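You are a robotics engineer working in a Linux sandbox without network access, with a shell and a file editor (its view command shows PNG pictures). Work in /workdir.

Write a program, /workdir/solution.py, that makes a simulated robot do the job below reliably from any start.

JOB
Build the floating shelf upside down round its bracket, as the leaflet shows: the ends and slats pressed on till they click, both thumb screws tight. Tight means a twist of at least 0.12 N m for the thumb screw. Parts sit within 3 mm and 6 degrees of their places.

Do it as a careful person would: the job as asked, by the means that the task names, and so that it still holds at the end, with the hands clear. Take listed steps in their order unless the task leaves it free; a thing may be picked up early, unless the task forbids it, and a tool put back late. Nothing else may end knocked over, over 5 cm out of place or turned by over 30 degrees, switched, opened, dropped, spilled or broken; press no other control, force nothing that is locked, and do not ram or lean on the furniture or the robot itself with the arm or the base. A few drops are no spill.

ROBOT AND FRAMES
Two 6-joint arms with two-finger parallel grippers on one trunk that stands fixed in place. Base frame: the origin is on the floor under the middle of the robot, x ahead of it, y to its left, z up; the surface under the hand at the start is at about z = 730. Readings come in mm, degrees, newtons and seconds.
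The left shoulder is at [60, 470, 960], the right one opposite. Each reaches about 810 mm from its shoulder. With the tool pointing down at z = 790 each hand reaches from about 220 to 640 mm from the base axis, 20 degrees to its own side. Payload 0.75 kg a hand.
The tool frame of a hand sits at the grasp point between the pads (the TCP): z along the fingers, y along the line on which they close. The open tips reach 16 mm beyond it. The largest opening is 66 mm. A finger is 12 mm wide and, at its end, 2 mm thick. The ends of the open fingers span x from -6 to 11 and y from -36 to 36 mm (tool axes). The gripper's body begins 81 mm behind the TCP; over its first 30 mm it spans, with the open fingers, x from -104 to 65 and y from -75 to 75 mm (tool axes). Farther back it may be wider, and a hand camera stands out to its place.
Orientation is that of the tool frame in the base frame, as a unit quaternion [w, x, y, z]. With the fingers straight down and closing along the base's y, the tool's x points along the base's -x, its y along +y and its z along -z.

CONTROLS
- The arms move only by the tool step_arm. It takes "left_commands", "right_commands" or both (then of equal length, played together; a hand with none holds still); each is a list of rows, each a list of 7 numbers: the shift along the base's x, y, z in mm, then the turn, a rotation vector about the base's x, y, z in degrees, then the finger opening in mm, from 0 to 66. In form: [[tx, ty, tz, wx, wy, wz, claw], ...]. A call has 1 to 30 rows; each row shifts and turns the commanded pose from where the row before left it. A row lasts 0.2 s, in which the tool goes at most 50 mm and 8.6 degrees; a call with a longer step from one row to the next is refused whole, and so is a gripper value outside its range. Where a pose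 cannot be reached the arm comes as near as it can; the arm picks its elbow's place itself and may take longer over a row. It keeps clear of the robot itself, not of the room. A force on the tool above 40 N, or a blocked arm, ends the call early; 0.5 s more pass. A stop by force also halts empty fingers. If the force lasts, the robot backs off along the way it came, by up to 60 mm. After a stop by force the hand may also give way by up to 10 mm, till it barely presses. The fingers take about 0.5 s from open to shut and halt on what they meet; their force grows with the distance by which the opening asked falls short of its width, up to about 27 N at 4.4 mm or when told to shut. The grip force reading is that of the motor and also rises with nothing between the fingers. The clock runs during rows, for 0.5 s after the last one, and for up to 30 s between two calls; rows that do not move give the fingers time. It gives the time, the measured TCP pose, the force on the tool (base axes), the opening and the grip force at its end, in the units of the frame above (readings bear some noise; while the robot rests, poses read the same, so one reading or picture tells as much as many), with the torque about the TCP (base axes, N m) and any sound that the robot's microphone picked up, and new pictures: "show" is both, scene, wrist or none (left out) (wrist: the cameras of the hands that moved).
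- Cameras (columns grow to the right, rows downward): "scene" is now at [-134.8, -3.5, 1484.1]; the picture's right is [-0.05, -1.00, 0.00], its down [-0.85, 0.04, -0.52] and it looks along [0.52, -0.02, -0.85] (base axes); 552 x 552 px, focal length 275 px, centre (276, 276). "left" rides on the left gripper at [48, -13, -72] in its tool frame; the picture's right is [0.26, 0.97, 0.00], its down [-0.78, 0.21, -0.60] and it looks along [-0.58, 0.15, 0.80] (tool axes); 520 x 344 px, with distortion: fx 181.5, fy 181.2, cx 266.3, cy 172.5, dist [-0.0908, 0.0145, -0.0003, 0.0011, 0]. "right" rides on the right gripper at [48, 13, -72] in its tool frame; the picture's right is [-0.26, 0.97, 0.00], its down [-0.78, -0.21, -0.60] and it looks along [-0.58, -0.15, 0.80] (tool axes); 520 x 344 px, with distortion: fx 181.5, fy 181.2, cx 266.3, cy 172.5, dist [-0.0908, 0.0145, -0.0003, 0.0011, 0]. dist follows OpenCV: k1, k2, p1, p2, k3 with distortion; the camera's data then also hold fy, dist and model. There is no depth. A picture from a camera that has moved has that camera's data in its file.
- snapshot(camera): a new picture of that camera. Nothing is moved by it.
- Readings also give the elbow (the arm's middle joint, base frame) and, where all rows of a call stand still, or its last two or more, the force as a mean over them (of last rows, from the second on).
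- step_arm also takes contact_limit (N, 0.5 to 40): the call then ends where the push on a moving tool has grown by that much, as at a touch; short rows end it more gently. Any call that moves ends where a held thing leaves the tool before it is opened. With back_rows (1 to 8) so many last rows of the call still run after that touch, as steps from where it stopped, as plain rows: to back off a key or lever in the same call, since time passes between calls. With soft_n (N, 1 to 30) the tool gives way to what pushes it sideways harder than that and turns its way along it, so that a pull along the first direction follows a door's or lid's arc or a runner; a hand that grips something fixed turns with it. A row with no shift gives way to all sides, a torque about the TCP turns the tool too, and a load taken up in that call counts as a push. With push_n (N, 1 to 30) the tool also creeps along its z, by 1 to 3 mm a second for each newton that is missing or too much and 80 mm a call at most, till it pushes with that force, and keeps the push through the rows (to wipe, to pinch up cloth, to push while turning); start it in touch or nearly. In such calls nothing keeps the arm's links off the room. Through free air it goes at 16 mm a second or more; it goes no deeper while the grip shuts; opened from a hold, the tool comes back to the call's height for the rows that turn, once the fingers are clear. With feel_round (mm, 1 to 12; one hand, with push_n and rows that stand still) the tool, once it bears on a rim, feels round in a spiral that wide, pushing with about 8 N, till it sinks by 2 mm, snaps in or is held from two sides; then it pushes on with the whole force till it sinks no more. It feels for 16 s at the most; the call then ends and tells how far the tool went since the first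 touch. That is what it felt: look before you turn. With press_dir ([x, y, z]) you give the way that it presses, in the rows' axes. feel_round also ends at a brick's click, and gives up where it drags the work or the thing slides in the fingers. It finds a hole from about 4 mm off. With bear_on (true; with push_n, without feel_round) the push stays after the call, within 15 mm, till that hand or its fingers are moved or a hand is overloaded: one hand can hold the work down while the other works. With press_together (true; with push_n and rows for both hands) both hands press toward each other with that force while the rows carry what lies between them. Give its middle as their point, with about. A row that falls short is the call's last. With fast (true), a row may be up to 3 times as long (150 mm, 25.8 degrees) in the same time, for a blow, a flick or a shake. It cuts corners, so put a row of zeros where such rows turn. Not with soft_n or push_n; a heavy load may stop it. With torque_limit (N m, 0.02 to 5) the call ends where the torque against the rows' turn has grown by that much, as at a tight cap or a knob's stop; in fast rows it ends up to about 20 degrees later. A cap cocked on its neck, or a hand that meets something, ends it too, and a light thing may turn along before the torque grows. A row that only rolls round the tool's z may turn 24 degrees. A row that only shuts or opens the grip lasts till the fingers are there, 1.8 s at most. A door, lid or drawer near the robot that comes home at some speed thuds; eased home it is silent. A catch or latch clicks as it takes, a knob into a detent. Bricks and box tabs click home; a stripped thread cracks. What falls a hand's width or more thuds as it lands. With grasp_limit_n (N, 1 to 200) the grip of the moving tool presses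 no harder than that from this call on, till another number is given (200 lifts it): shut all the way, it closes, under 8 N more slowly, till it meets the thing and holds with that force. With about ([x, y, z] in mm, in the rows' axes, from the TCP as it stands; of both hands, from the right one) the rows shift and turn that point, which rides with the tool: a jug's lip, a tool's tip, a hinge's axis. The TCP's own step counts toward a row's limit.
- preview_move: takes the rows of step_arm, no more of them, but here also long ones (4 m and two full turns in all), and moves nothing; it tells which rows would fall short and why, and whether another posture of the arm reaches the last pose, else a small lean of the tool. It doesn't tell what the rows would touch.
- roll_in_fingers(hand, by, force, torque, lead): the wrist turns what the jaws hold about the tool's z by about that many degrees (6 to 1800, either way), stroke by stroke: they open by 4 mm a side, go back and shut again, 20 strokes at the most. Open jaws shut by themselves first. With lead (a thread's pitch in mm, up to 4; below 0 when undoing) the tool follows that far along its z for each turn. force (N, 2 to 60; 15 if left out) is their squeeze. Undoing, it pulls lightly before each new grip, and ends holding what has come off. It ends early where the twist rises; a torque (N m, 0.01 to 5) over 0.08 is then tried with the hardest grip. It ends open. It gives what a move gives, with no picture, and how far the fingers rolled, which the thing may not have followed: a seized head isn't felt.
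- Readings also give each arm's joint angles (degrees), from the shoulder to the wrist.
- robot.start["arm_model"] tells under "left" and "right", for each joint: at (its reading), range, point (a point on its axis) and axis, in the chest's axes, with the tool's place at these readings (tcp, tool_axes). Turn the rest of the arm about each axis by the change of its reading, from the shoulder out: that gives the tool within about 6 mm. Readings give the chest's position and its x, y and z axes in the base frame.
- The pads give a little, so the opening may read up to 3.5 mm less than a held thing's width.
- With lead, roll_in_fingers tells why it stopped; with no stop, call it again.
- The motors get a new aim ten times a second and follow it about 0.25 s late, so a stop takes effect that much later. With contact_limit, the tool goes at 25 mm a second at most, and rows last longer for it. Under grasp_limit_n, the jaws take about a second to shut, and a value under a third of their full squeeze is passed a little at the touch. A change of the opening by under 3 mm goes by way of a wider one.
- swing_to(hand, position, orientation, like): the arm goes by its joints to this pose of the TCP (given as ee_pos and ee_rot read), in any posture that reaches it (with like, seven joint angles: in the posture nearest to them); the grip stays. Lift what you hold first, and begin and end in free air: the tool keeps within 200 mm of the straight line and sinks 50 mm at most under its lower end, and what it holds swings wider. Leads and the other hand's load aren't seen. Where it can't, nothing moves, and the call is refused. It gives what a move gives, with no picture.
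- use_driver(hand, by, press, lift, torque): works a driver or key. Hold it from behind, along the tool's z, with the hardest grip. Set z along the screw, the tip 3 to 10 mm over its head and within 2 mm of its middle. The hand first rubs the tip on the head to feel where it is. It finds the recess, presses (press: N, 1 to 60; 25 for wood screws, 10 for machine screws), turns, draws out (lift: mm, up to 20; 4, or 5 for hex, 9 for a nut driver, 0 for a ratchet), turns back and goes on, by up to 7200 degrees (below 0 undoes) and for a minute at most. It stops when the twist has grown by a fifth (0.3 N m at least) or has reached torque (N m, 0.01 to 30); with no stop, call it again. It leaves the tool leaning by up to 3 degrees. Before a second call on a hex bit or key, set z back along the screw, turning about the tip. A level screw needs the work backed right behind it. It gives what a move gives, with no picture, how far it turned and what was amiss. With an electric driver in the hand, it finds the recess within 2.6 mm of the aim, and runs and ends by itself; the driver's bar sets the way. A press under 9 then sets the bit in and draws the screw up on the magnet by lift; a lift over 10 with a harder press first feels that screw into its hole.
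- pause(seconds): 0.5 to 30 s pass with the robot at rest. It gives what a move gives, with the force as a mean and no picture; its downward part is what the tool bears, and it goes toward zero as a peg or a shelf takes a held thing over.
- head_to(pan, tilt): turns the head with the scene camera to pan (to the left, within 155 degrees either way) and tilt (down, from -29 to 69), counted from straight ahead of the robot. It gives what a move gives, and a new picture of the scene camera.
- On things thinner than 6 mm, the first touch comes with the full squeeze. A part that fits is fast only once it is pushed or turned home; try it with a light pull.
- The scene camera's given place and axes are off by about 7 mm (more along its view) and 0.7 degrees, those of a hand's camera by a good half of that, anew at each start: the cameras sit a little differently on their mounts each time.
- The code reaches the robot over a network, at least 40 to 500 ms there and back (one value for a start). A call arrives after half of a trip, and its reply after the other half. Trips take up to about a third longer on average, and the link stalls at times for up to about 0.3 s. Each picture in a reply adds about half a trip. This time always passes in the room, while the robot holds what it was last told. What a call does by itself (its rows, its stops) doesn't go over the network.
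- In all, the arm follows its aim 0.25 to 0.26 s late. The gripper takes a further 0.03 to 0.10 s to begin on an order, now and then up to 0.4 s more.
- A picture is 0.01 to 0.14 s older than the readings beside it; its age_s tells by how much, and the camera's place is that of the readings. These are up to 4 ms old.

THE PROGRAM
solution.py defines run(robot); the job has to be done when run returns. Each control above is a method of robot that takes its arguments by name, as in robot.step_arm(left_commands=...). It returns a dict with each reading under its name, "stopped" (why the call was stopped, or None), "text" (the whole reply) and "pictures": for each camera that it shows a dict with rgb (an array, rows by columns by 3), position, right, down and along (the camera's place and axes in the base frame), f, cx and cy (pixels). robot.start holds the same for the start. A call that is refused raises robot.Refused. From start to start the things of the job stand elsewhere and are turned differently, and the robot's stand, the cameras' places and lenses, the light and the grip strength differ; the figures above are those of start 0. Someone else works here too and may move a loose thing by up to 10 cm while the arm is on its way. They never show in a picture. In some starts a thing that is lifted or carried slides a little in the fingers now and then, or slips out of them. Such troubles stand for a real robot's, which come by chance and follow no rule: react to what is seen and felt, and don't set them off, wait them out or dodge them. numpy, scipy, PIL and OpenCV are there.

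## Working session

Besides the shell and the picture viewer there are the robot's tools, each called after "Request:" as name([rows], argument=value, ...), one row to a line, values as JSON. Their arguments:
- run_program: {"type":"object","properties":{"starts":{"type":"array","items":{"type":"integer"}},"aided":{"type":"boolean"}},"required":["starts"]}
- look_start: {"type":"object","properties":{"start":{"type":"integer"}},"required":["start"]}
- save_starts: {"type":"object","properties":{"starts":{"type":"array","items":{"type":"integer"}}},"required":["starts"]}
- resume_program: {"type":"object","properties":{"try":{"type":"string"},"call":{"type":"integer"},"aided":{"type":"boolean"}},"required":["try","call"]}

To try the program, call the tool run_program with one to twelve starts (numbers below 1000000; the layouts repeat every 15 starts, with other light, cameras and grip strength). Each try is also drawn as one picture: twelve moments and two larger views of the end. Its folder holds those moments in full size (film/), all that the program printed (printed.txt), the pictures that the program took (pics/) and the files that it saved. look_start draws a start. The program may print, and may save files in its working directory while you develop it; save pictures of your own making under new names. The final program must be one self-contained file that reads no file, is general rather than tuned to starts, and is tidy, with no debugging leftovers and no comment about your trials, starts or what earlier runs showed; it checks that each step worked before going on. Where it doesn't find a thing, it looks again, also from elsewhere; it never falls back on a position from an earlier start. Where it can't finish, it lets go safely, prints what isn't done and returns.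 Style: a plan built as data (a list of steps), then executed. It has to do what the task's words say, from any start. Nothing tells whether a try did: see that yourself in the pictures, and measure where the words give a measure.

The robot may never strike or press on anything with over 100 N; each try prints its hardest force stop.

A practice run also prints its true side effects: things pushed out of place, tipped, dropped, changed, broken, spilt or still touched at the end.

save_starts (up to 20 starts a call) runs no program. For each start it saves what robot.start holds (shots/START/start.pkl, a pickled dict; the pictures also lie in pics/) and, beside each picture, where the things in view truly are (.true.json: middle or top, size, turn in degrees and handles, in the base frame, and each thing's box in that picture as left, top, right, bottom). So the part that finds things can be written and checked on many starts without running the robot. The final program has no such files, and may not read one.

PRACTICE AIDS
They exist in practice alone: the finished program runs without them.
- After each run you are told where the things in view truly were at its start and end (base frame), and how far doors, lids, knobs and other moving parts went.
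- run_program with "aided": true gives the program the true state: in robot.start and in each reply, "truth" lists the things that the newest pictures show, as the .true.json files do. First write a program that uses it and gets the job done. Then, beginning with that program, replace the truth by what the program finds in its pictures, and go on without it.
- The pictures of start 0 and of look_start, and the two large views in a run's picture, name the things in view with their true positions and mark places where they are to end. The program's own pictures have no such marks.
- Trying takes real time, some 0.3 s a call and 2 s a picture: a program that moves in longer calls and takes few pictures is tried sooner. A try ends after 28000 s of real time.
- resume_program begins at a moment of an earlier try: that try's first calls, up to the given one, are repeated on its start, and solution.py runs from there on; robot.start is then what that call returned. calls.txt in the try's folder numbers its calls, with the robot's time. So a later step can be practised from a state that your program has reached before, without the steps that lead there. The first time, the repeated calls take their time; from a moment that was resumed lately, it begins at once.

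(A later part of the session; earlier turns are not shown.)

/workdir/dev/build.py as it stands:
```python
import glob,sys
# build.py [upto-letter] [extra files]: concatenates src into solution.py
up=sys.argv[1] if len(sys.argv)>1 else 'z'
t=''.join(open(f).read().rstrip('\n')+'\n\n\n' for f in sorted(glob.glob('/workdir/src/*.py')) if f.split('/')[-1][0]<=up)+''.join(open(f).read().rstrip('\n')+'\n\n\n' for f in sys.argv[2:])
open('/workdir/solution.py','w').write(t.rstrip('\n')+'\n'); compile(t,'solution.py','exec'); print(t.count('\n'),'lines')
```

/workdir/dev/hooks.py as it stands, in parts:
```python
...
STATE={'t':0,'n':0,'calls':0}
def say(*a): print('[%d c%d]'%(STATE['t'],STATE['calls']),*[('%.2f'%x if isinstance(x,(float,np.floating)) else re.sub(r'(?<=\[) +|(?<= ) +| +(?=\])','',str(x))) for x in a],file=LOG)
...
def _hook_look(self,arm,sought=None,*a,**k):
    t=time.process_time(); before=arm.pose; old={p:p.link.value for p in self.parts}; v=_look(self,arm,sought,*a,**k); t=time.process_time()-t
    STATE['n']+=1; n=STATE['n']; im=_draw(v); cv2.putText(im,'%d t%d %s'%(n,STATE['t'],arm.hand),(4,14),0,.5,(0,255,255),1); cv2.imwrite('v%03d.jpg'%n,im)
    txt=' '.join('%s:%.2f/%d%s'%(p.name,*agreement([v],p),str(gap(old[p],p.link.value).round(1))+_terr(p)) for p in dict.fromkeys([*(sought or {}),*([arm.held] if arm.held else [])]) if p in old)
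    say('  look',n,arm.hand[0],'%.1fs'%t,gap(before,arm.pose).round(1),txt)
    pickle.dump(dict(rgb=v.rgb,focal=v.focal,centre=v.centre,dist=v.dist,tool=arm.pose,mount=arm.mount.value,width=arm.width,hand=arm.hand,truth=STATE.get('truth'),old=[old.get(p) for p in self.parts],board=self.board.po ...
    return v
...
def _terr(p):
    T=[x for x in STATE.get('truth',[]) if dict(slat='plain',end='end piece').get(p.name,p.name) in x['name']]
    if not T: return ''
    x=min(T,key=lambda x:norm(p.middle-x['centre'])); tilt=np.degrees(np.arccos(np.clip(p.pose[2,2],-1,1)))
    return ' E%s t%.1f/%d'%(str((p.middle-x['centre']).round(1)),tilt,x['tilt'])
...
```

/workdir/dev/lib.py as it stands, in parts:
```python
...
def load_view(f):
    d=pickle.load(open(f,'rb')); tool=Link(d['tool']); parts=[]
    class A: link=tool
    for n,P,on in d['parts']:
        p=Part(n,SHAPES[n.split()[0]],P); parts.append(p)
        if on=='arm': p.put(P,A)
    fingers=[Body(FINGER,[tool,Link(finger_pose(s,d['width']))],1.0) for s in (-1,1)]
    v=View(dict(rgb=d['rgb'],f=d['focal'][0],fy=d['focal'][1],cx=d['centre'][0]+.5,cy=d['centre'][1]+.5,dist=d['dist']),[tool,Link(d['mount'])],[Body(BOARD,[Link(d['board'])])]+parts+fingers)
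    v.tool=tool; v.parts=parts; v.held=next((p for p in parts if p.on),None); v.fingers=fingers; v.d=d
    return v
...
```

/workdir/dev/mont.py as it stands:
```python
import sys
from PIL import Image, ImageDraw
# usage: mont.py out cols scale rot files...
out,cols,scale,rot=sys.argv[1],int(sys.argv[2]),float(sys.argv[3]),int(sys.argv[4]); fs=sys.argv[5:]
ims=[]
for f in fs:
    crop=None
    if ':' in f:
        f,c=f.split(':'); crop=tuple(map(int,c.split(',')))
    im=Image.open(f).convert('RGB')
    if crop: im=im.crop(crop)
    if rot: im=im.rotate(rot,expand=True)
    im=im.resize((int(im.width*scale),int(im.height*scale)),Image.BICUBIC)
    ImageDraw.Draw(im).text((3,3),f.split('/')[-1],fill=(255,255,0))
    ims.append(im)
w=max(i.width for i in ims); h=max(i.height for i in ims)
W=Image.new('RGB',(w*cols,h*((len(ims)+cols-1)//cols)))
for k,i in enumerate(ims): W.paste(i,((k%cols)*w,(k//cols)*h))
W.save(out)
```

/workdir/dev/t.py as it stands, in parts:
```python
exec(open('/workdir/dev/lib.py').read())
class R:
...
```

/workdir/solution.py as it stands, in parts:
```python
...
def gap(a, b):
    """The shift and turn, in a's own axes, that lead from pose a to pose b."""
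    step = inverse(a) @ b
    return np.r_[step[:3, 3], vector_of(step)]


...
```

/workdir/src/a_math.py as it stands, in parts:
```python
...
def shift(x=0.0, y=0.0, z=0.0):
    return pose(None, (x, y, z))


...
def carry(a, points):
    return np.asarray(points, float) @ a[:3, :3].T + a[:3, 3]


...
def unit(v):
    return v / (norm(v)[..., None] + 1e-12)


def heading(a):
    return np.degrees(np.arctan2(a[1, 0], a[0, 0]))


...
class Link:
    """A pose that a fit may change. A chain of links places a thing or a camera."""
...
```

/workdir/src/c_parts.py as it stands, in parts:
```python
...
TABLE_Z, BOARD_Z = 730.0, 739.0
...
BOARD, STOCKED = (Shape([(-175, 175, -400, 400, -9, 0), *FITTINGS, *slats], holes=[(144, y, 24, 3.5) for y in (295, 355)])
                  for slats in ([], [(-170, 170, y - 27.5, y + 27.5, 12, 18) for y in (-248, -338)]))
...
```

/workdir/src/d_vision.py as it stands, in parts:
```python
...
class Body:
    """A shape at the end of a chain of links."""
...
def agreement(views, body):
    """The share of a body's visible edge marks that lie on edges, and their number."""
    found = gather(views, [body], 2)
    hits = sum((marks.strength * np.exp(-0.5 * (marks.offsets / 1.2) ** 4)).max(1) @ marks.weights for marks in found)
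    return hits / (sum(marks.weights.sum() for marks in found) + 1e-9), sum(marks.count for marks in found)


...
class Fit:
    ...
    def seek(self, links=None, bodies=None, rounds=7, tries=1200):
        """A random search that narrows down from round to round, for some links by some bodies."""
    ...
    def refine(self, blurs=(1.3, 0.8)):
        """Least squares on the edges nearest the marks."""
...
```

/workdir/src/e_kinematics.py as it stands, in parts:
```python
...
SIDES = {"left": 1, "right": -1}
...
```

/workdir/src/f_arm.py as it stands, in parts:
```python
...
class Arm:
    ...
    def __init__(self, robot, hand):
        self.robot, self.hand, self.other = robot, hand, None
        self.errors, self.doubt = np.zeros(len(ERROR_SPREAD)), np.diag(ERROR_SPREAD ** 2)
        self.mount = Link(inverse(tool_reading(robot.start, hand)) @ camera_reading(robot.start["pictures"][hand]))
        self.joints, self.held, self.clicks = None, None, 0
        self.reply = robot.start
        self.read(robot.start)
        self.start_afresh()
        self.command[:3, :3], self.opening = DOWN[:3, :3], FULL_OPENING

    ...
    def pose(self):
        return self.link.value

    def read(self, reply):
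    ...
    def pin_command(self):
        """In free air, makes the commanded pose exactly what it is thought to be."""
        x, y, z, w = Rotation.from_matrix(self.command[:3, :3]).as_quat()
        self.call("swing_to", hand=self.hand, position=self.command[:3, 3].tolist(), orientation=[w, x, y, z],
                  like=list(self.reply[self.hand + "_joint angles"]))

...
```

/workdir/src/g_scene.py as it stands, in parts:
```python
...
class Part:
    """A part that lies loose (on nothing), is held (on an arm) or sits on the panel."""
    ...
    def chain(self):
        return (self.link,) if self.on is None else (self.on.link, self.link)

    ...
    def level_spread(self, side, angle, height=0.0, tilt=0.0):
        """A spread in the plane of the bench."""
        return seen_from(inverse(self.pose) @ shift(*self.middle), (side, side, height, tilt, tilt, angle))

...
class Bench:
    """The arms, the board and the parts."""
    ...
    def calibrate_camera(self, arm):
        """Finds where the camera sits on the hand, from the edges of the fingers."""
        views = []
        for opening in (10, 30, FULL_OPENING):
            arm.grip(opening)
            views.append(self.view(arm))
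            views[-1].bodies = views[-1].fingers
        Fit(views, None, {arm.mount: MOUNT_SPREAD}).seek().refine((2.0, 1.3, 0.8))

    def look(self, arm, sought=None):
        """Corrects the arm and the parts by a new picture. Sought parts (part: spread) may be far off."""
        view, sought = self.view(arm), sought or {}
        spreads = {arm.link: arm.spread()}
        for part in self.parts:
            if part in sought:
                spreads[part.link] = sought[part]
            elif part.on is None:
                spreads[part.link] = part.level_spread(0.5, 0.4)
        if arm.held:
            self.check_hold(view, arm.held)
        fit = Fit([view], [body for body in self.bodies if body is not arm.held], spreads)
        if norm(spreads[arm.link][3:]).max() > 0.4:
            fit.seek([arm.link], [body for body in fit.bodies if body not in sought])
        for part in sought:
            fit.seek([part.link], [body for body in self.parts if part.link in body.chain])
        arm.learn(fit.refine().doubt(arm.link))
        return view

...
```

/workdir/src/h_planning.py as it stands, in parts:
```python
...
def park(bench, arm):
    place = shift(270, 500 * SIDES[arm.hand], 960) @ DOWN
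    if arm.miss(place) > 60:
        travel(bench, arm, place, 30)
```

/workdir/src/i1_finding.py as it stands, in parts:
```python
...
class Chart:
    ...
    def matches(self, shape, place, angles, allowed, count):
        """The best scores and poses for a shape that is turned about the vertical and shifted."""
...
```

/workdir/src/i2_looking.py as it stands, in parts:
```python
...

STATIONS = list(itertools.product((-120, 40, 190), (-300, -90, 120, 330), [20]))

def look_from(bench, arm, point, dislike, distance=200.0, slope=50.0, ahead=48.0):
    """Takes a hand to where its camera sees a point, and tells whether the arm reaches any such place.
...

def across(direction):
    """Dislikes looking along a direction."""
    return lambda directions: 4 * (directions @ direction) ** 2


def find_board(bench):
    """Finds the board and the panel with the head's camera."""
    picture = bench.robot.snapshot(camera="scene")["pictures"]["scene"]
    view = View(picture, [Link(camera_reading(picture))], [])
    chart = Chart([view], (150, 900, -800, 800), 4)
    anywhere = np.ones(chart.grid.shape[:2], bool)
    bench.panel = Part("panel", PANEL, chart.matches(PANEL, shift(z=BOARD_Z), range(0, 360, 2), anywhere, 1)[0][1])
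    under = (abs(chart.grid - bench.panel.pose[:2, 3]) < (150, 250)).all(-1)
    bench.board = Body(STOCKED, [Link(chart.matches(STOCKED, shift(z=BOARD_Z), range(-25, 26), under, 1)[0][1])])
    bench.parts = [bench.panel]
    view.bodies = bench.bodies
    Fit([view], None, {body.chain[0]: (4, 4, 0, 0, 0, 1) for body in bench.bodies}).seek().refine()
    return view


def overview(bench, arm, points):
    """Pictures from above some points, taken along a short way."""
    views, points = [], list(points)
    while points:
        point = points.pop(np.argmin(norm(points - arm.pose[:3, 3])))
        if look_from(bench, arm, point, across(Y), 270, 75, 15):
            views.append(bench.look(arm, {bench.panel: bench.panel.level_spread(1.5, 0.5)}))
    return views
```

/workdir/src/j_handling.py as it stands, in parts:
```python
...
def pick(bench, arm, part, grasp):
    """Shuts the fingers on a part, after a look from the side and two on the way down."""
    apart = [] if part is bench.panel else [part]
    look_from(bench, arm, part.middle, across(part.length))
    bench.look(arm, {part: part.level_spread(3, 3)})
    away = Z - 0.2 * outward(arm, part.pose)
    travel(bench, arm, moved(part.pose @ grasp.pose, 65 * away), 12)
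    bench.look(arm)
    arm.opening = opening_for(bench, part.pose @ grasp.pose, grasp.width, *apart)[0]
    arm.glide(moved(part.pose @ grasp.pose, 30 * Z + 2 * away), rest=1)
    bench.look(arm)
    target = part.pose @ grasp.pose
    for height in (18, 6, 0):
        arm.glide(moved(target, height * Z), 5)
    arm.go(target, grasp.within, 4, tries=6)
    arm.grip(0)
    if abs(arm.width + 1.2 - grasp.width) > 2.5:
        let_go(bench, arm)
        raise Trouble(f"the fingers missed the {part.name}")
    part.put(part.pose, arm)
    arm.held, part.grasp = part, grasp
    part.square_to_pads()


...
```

```bash
cd /workdir; python - <<'E'
import re
s=open('/workdir/src/i2_looking.py').read()
s=s.replace("def across(","def not_along(").replace("across(Y)","not_along(Y)")
s=s.replace("""    bench.board = Body(STOCKED, [Link(chart.matches(STOCKED, shift(z=BOARD_Z), range(-25, 26), under, 1)[0][1])])
""","""    bench.board = Part("board", STOCKED, chart.matches(STOCKED, shift(z=BOARD_Z), range(-25, 26), under, 1)[0][1])
""").replace("{body.chain[0]: (4","{body.link: (4")
s=s.replace("views.append(bench.look(arm, {bench.panel: bench.panel.level_spread(1.5, 0.5)}))","views.append(bench.look(arm))")
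s+='''

def calibrate(bench):
    """Has each hand find its camera's place and then its own, beside the panel."""
    views = []
    for arm in bench.arms:
        side = SIDES[arm.hand]
        for k, way in enumerate((X, -side * Y, unit(X - side * Y))):
            point = carry(bench.panel.pose, (-40, (60, 60, 130)[k] * side, 0))
            if look_from(bench, arm, point, lambda directions: -3 * directions @ way, 250, 60, 30):
                if not arm.calibrated:
                    bench.calibrate_camera(arm)
                views.append(bench.look(arm, {bench.board: bench.board.level_spread(3, 0.7)}))
    return views
'''
open('/workdir/src/i2_looking.py','w').write(s)
s=open('/workdir/src/j_handling.py').read()
s=s.replace("across(part.length)","not_along(part.length)")
open('/workdir/src/j_handling.py','w').write(s)
s=open('/workdir/src/g_scene.py').read()
s=s.replace("""        for part in self.parts:
            if part in sought:
                spreads[part.link] = sought[part]
            elif part.on is None:
                spreads[part.link] = part.level_spread(0.5, 0.4)
""","""        spreads.update({part.link: part.level_spread(0.5, 0.4) for part in self.parts if part.on is None})
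        spreads.update({part.link: spread for part, spread in sought.items()})
""").replace("[body for body in self.parts if part.link in body.chain]","[body for body in self.bodies if part.link in body.chain]")
s=s.replace(""".seek().refine((2.0, 1.3, 0.8))
""",""".seek().refine((2.0, 1.3, 0.8))
        arm.calibrated = True
""")
open('/workdir/src/g_scene.py','w').write(s)
s=open('/workdir/src/f_arm.py').read()
s=s.replace("self.joints, self.held, self.clicks = None, None, 0","self.joints, self.held, self.clicks, self.calibrated = None, None, 0, False")
open('/workdir/src/f_arm.py','w').write(s)
s=open('/workdir/dev/hooks.py').read()
s=s.replace("old={p:p.link.value for p in self.parts}","old={p:p.link.value for p in self.bodies}")
s=s.replace("board=self.board.pose,","board=self.board.pose,stocked=self.board.shape is STOCKED,joints=arm.joints,errors=arm.errors,")
s=s.replace("T=[x for x in STATE.get('truth',[]) if dict(slat='plain',end='end piece').get(p.name,p.name) in x['name']]","T=[x for x in STATE.get('truth',[]) if dict(slat='plain',end='end piece').get(p.name,p.name) in x['name'] and p.name!='board']")
s=s.replace("say('  look',n,arm.hand[0],'%.1fs'%t,gap(before,arm.pose).round(1),txt)","say('  look',n,arm.hand[0],'%.1fs'%t,gap(before,arm.pose).round(1),'P%.2f/%d B%.2f/%d'%(*agreement([v],self.panel),*agreement([v],self.board)),txt)")
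open('/workdir/dev/hooks.py','w').write(s)
s=open('/workdir/dev/lib.py').read()
s=s.replace("[Body(BOARD,[Link(d['board'])])]+parts+fingers)","[Part('board',STOCKED if d.get('stocked') else BOARD,d['board'])]+parts,fingers)")
open('/workdir/dev/lib.py','w').write(s)
E
cat > dev/x22.py <<'E'
def run(robot):
  try:
    bench=Bench(robot)
    for arm in bench.arms: park(bench,arm); arm.pin_command()
    v=find_board(bench); say('scene',bench.board.pose[:3,3],heading(bench.board.pose),bench.panel.pose[:3,3],agreement([v],bench.panel))
    calibrate(bench)
    points=carry(bench.board.pose,STATIONS)
    for arm in bench.arms[::-1]: overview(bench,arm,points[points[:,1]*SIDES[arm.hand]>0])
    for arm in bench.arms: say(arm.errors)
  except Exception: say(traceback.format_exc())
E
python dev/build.py k dev/hooks.py dev/common.py dev/x22.py
```

```text
1609 lines
```

Request:
run_program(starts=[4,8], aided=true)

```text
start 4: the program ran to its end; ended at 82 s after 57 calls; force stops 0; side effects: none; picture: runs/036_start4/film.png
truly, at the start (base frame, mm): notched rib middle [436.0, 264.0, 757.0], turned 120.0 degrees; notched rib middle [374.0, 318.0, 757.0], turned -90.0 degrees; notched rib middle [378.0, 366.0, 757.0], turned -93.0 degrees; long spar middle [278.0, 230.0, 736.0], turned 89.0 degrees; wall bracket middle [373.0, 0.0, 754.0], turned -90.0 degrees; shelf end piece middle [485.0, 130.0, 758.0], turned 173.0 degrees; shelf end piece middle [515.0, 345.0, 758.0], turned -88.0 degrees; plain slat middle [475.0, -338.0, 754.0], turned 0.0 degrees; drilled slat middle [475.0, -248.0, 754.0], turned 0.0 degrees; thumb screw middle [520.0, 225.0, 754.0], turned -153.0 degrees; thumb screw middle [656.0, 243.0, 745.0], turned 27.0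 degrees; floating shelf parts board middle [475.0, 0.0, 746.0], turned -90.0 degrees; shelf top panel middle [574.0, 0.0, 763.0], turned -90.0 degrees
truly, at the end (base frame, mm): notched rib middle [436.0, 264.0, 757.0], turned 120.0 degrees; notched rib middle [374.0, 318.0, 757.0], turned -90.0 degrees; notched rib middle [378.0, 366.0, 757.0], turned -93.0 degrees; long spar middle [278.0, 230.0, 736.0], turned 89.0 degrees; wall bracket middle [373.0, 0.0, 754.0], turned -90.0 degrees; shelf end piece middle [485.0, 130.0, 758.0], turned 173.0 degrees; shelf end piece middle [515.0, 345.0, 758.0], turned -88.0 degrees; plain slat middle [475.0, -338.0, 754.0], turned 0.0 degrees; drilled slat middle [475.0, -248.0, 754.0], turned 0.0 degrees; thumb screw middle [520.0, 225.0, 754.0], turned -153.0 degrees; thumb screw middle [656.0, 243.0, 745.0], turned 27.0 degrees; floating shelf parts board middle [475.0, 0.0, 746.0], turned -90.0 degrees; shelf top panel middle [574.0, 0.0, 763.0], turned -90.0 degrees; round foot middle [570.0, -495.0, 739.0], turned -90.0 degrees; finial collar middle [570.0, -575.0, 735.0], turned -90.0 degrees; ball bead middle [570.0, -665.0, 744.0], turned -90.0 degrees

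start 8: the program ran to its end; ended at 73 s after 57 calls; force stops 0; side effects: none; picture: runs/036_start8/film.png
truly, at the start (base frame, mm): notched rib middle [464.0, 191.0, 757.0], turned -179.0 degrees; notched rib middle [374.0, 168.0, 757.0], turned -90.0 degrees; notched rib middle [348.0, 247.0, 757.0], turned -103.0 degrees; long spar middle [475.0, 65.0, 755.0], turned 0.0 degrees; wall bracket middle [373.0, -150.0, 754.0], turned -90.0 degrees; shelf end piece middle [494.0, 110.0, 758.0], turned -92.0 degrees; shelf end piece middle [530.0, 214.0, 758.0], turned -35.0 degrees; plain slat middle [475.0, -488.0, 754.0], turned 0.0 degrees; drilled slat middle [475.0, -398.0, 754.0], turned 0.0 degrees; thumb screw middle [451.0, -75.0, 754.0], turned 0.0 degrees; thumb screw middle [639.0, 179.0, 758.0], turned -93.0 degrees; floating shelf parts board middle [475.0, -150.0, 746.0], turned -90.0 degrees; shelf top panel middle [574.0, -150.0, 763.0], turned -90.0 degrees
truly, at the end (base frame, mm): notched rib middle [464.0, 191.0, 757.0], turned -179.0 degrees; notched rib middle [374.0, 168.0, 757.0], turned -90.0 degrees; notched rib middle [348.0, 247.0, 757.0], turned -103.0 degrees; long spar middle [475.0, 65.0, 755.0], turned 0.0 degrees; wall bracket middle [373.0, -150.0, 754.0], turned -90.0 degrees; shelf end piece middle [494.0, 110.0, 758.0], turned -92.0 degrees; shelf end piece middle [530.0, 214.0, 758.0], turned -35.0 degrees; plain slat middle [475.0, -488.0, 754.0], turned 0.0 degrees; drilled slat middle [475.0, -398.0, 754.0], turned 0.0 degrees; thumb screw middle [451.0, -75.0, 754.0], turned 0.0 degrees; thumb screw middle [639.0, 179.0, 758.0], turned -93.0 degrees; shelf top panel middle [574.0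, -150.0, 763.0], turned -90.0 degrees; floating shelf parts board middle [475.0, -150.0, 746.0], turned -90.0 degrees; round foot middle [570.0, -645.0, 739.0], turned -90.0 degrees; finial collar middle [570.0, -725.0, 735.0], turned -90.0 degrees
```

```bash
cd /workdir; cat runs/036*/dev.txt | cut -c1-200; python dev/mont.py pics/a.png 4 0.55 0 runs/036_start4/v0*.jpg
```

```text
[8 c4] scene [472.81 -11.28 739.] -0.13 [571.91 -14.96 739.] (np.float64(0.8325087561601002), 150)
[20 c13]  look 1 l 0.3s [-2.7 -19.8 -1.7 0.1 -1.8 3.7] P0.79/279 B0.64/376 board:0.64/376[1.4 -2.4 0. 0. 0. -0.]
[24 c15]  look 2 l 0.2s [1.8 -1. -0.6 -0.2 0.2 0.] P0.66/443 B0.63/327 board:0.63/327[-0.9 0.9 0. 0. 0. -0.2]
[27 c17]  look 3 l 0.1s [-0.1 0.4 -0.2 0. -0. 0.] P0.69/276 B0.65/282 board:0.65/282[0.2 0.3 0. 0. 0. 0.]
[41 c27]  look 4 r 0.2s [1.4 -16.7 -0.4 1.5 -0.5 -0.2] P0.80/302 B0.68/548 board:0.68/548[0.3 -2.2 0. 0. 0. -0.1]
[45 c29]  look 5 r 0.2s [-1.1 0.3 1.5 -0.1 -0.1 -0.1] P0.70/452 B0.48/317 board:0.48/317[-1.5 0.1 0. 0. 0. 0.2]
[48 c31]  look 6 r 0.2s [-0.1 -0.2 -1.3 -0. 0.2 0.] P0.70/299 B0.61/473 board:0.61/473[1.4 -0.7 0. 0. 0. -0.]
[51 c33]  look 7 r 0.1s [-1. -0.7 0.2 0. -0. 0.2] P0.81/394 B0.68/507 
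[53 c35]  look 8 r 0.1s [0. 0.2 -0.4 0.1 0.2 -0.1] P0.81/188 B0.70/543 
[56 c37]  look 9 r 0.1s [-0.7 -0.1 -0.2 0.1 -0. -0.1] P0.99/28 B0.71/608 
[58 c39]  look 10 r 0.1s [-0.2 -0.2 -0.7 0. -0. -0.1] P0.73/302 B0.78/351 
[61 c41]  look 11 r 0.1s [-0.7 0.2 -0.6 -0.1 -0.1 0.1] P0.84/164 B0.78/254 
[63 c43]  look 12 r 0.2s [-0.7 0.3 0.4 -0.1 -0.1 0.1] P0.69/412 B0.74/289 
[70 c46]  look 13 l 0.1s [-1.2 -0.1 0.3 0.1 -0.2 0.1] P0.99/32 B0.72/261 
[72 c48]  look 14 l 0.1s [-0.4 -0.3 -0.2 0.1 -0.1 -0.1] P0.71/347 B0.84/107 
[74 c50]  look 15 l 0.1s [0.1 0.3 0.1 -0.1 -0.1 0.] P0.80/139 B0.75/171 
[77 c52]  look 16 l 0.1s [-0.4 -0.3 1.1 -0. 0. -0.] P0.75/417 B0.70/214 
[79 c54]  look 17 l 0.1s [-0.3 -0.3 -0.4 0.1 -0.1 -0.1] P0.78/414 B0.59/186 
[81 c56]  look 18 l 0.1s [0. -0.1 0.7 -0. 0.1 0.] P0.76/149 B0.61/399 
[81 c56] [-0.92 -0.03 -0.09 1.22 -1.46 2.29 -3.13 -11.85 0.84 0.17 -0.03 -0.1 -0.18 0.46 0.02 0.04 -0.02]
[81 c56] [0.19 -0.06 -0.28 -1.48 1.3 0.63 -0.99 -12.42 -1.48 0.04 0.09 -0.04 0.01 0.01 -0. -0.01 0.]
[7 c4] scene [469.29 -150.85 739.] 0.71 [567.65 -157.2 739.] (np.float64(0.7681750610440781), 170)
[20 c13]  look 1 l 0.1s [-0. -16.1 -4. -0.2 -1.6 1.3] P0.79/284 B0.52/330 board:0.52/330[1.7 -5.2 0. 0. 0. -0.7]
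[22 c15]  look 2 l 0.1s [1.1 -0.2 0.8 -0.2 -0. 0.3] P0.76/376 B0.68/304 board:0.68/304[-0.9 0.6 0. 0. 0. -0.4]
[24 c17]  look 3 l 0.1s [-0.3 0.1 0.2 -0.2 -0. 0.1] P0.77/294 B0.70/247 board:0.70/247[-0.2 -0.8 0. 0. 0. -0.]
[37 c27]  look 4 r 0.3s [8.8 -11. -0.7 -2.7 3.2 2.7] P0.79/311 B0.44/596 board:0.44/596[0.9 -4. 0. 0. 0. -0.4]
[41 c29]  look 5 r 0.1s [1.7 1.2 0.3 0.1 -0.1 -0.1] P0.73/466 B0.45/305 board:0.45/305[-2. 3.6 0. 0. 0. 0.5]
[43 c31]  look 6 r 0.2s [-0.4 -0.6 -0.1 -0.2 0.1 -0.1] P0.68/334 B0.56/451 board:0.56/451[1.9 -0.3 0. 0. 0. -0.1]
[45 c33]  look 7 r 0.1s [-1.3 -0.8 -0.9 0.2 0.2 0.1] P0.82/373 B0.61/468 
[47 c35]  look 8 r 0.1s [-0.8 -1.6 0. 0.3 0.3 0.] P0.80/204 B0.67/511 
[50 c37]  look 9 r 0.1s [0.5 2.2 1.4 -0.3 0.1 0.1] P0.80/18 B0.68/612 
[52 c39]  look 10 r 0.0s [0.1 0.2 -0.3 -0.1 0.1 -0.] P0.72/259 B0.79/343 
[53 c41]  look 11 r 0.1s [0.3 -0.2 -0.3 -0. 0.1 0.] P0.78/155 B0.71/251 
[56 c43]  look 12 r 0.1s [-0.3 -0.6 -0.4 0.2 0. -0.1] P0.79/393 B0.70/323 
[58 c45]  look 13 r 0.1s [-0.2 -0.8 0.8 0.2 0.1 -0.] P0.78/448 B0.71/145 
[60 c47]  look 14 r 0.1s [0.3 -0.1 -0.7 0.2 0.1 0.1] P0.78/345 B0.61/465 
[62 c49]  look 15 r 0.1s [-1. -0.2 -0. 0.1 0.1 0.] P0.80/233 B0.66/618 
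[69 c52]  look 16 l 0.1s [-2.4 0.7 -0. -0. -0.1 0.1] P0.00/0 B0.69/259 
[71 c54]  look 17 l 0.1s [0.3 0.4 -0.2 0. 0. -0.] P0.79/276 B0.69/113 
[73 c56]  look 18 l 0.1s [0. 0.9 0.1 -0.1 -0. -0.] P0.82/137 B0.78/152 
[73 c56] [-1.39 -0.03 -0.57 1.82 -0.85 -0.52 -4.38 -1.35 -1.72 0.02 0.11 -0.1 0.27 0.07 -0.03 -0.03 -0.03]
[73 c56] [-1.69 0.04 0.36 4.35 1.94 -0.8 0.27 -8.08 -0.82 0.33 -0.41 -0.02 -0.01 -0.01 0.01 0. 0.]
```

View /workdir/pics/a.png

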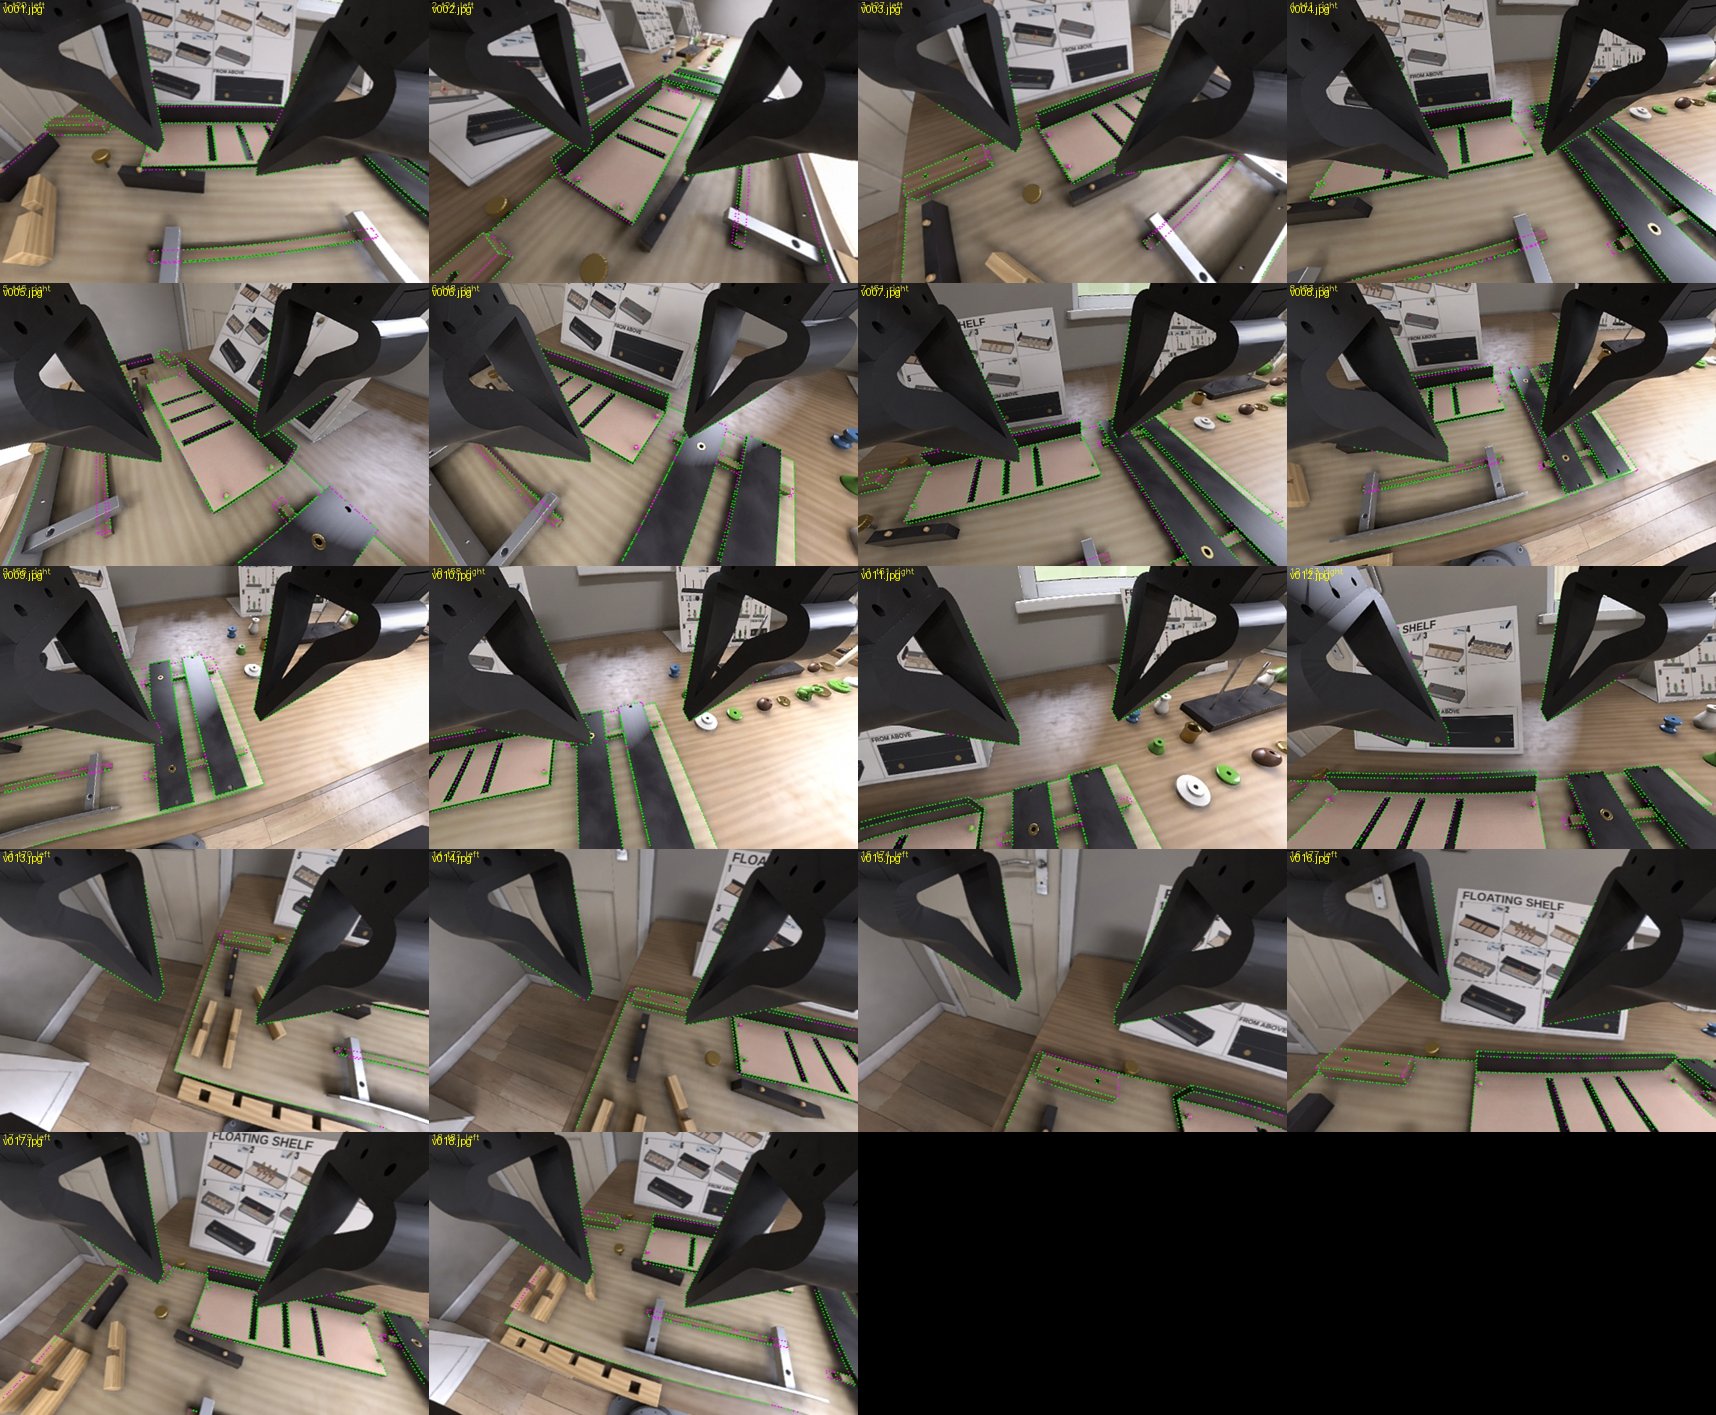

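```bash
cd /workdir; sed -i 's/product((-120, 40, 190), (-300, -90, 120, 330), \[20\])/product((-170, -10, 160), (-300, -90, 140, 340), [20])/' src/i2_looking.py; python dev/build.py k dev/hooks.py dev/common.py dev/x22.py
```

```text
1609 lines
```

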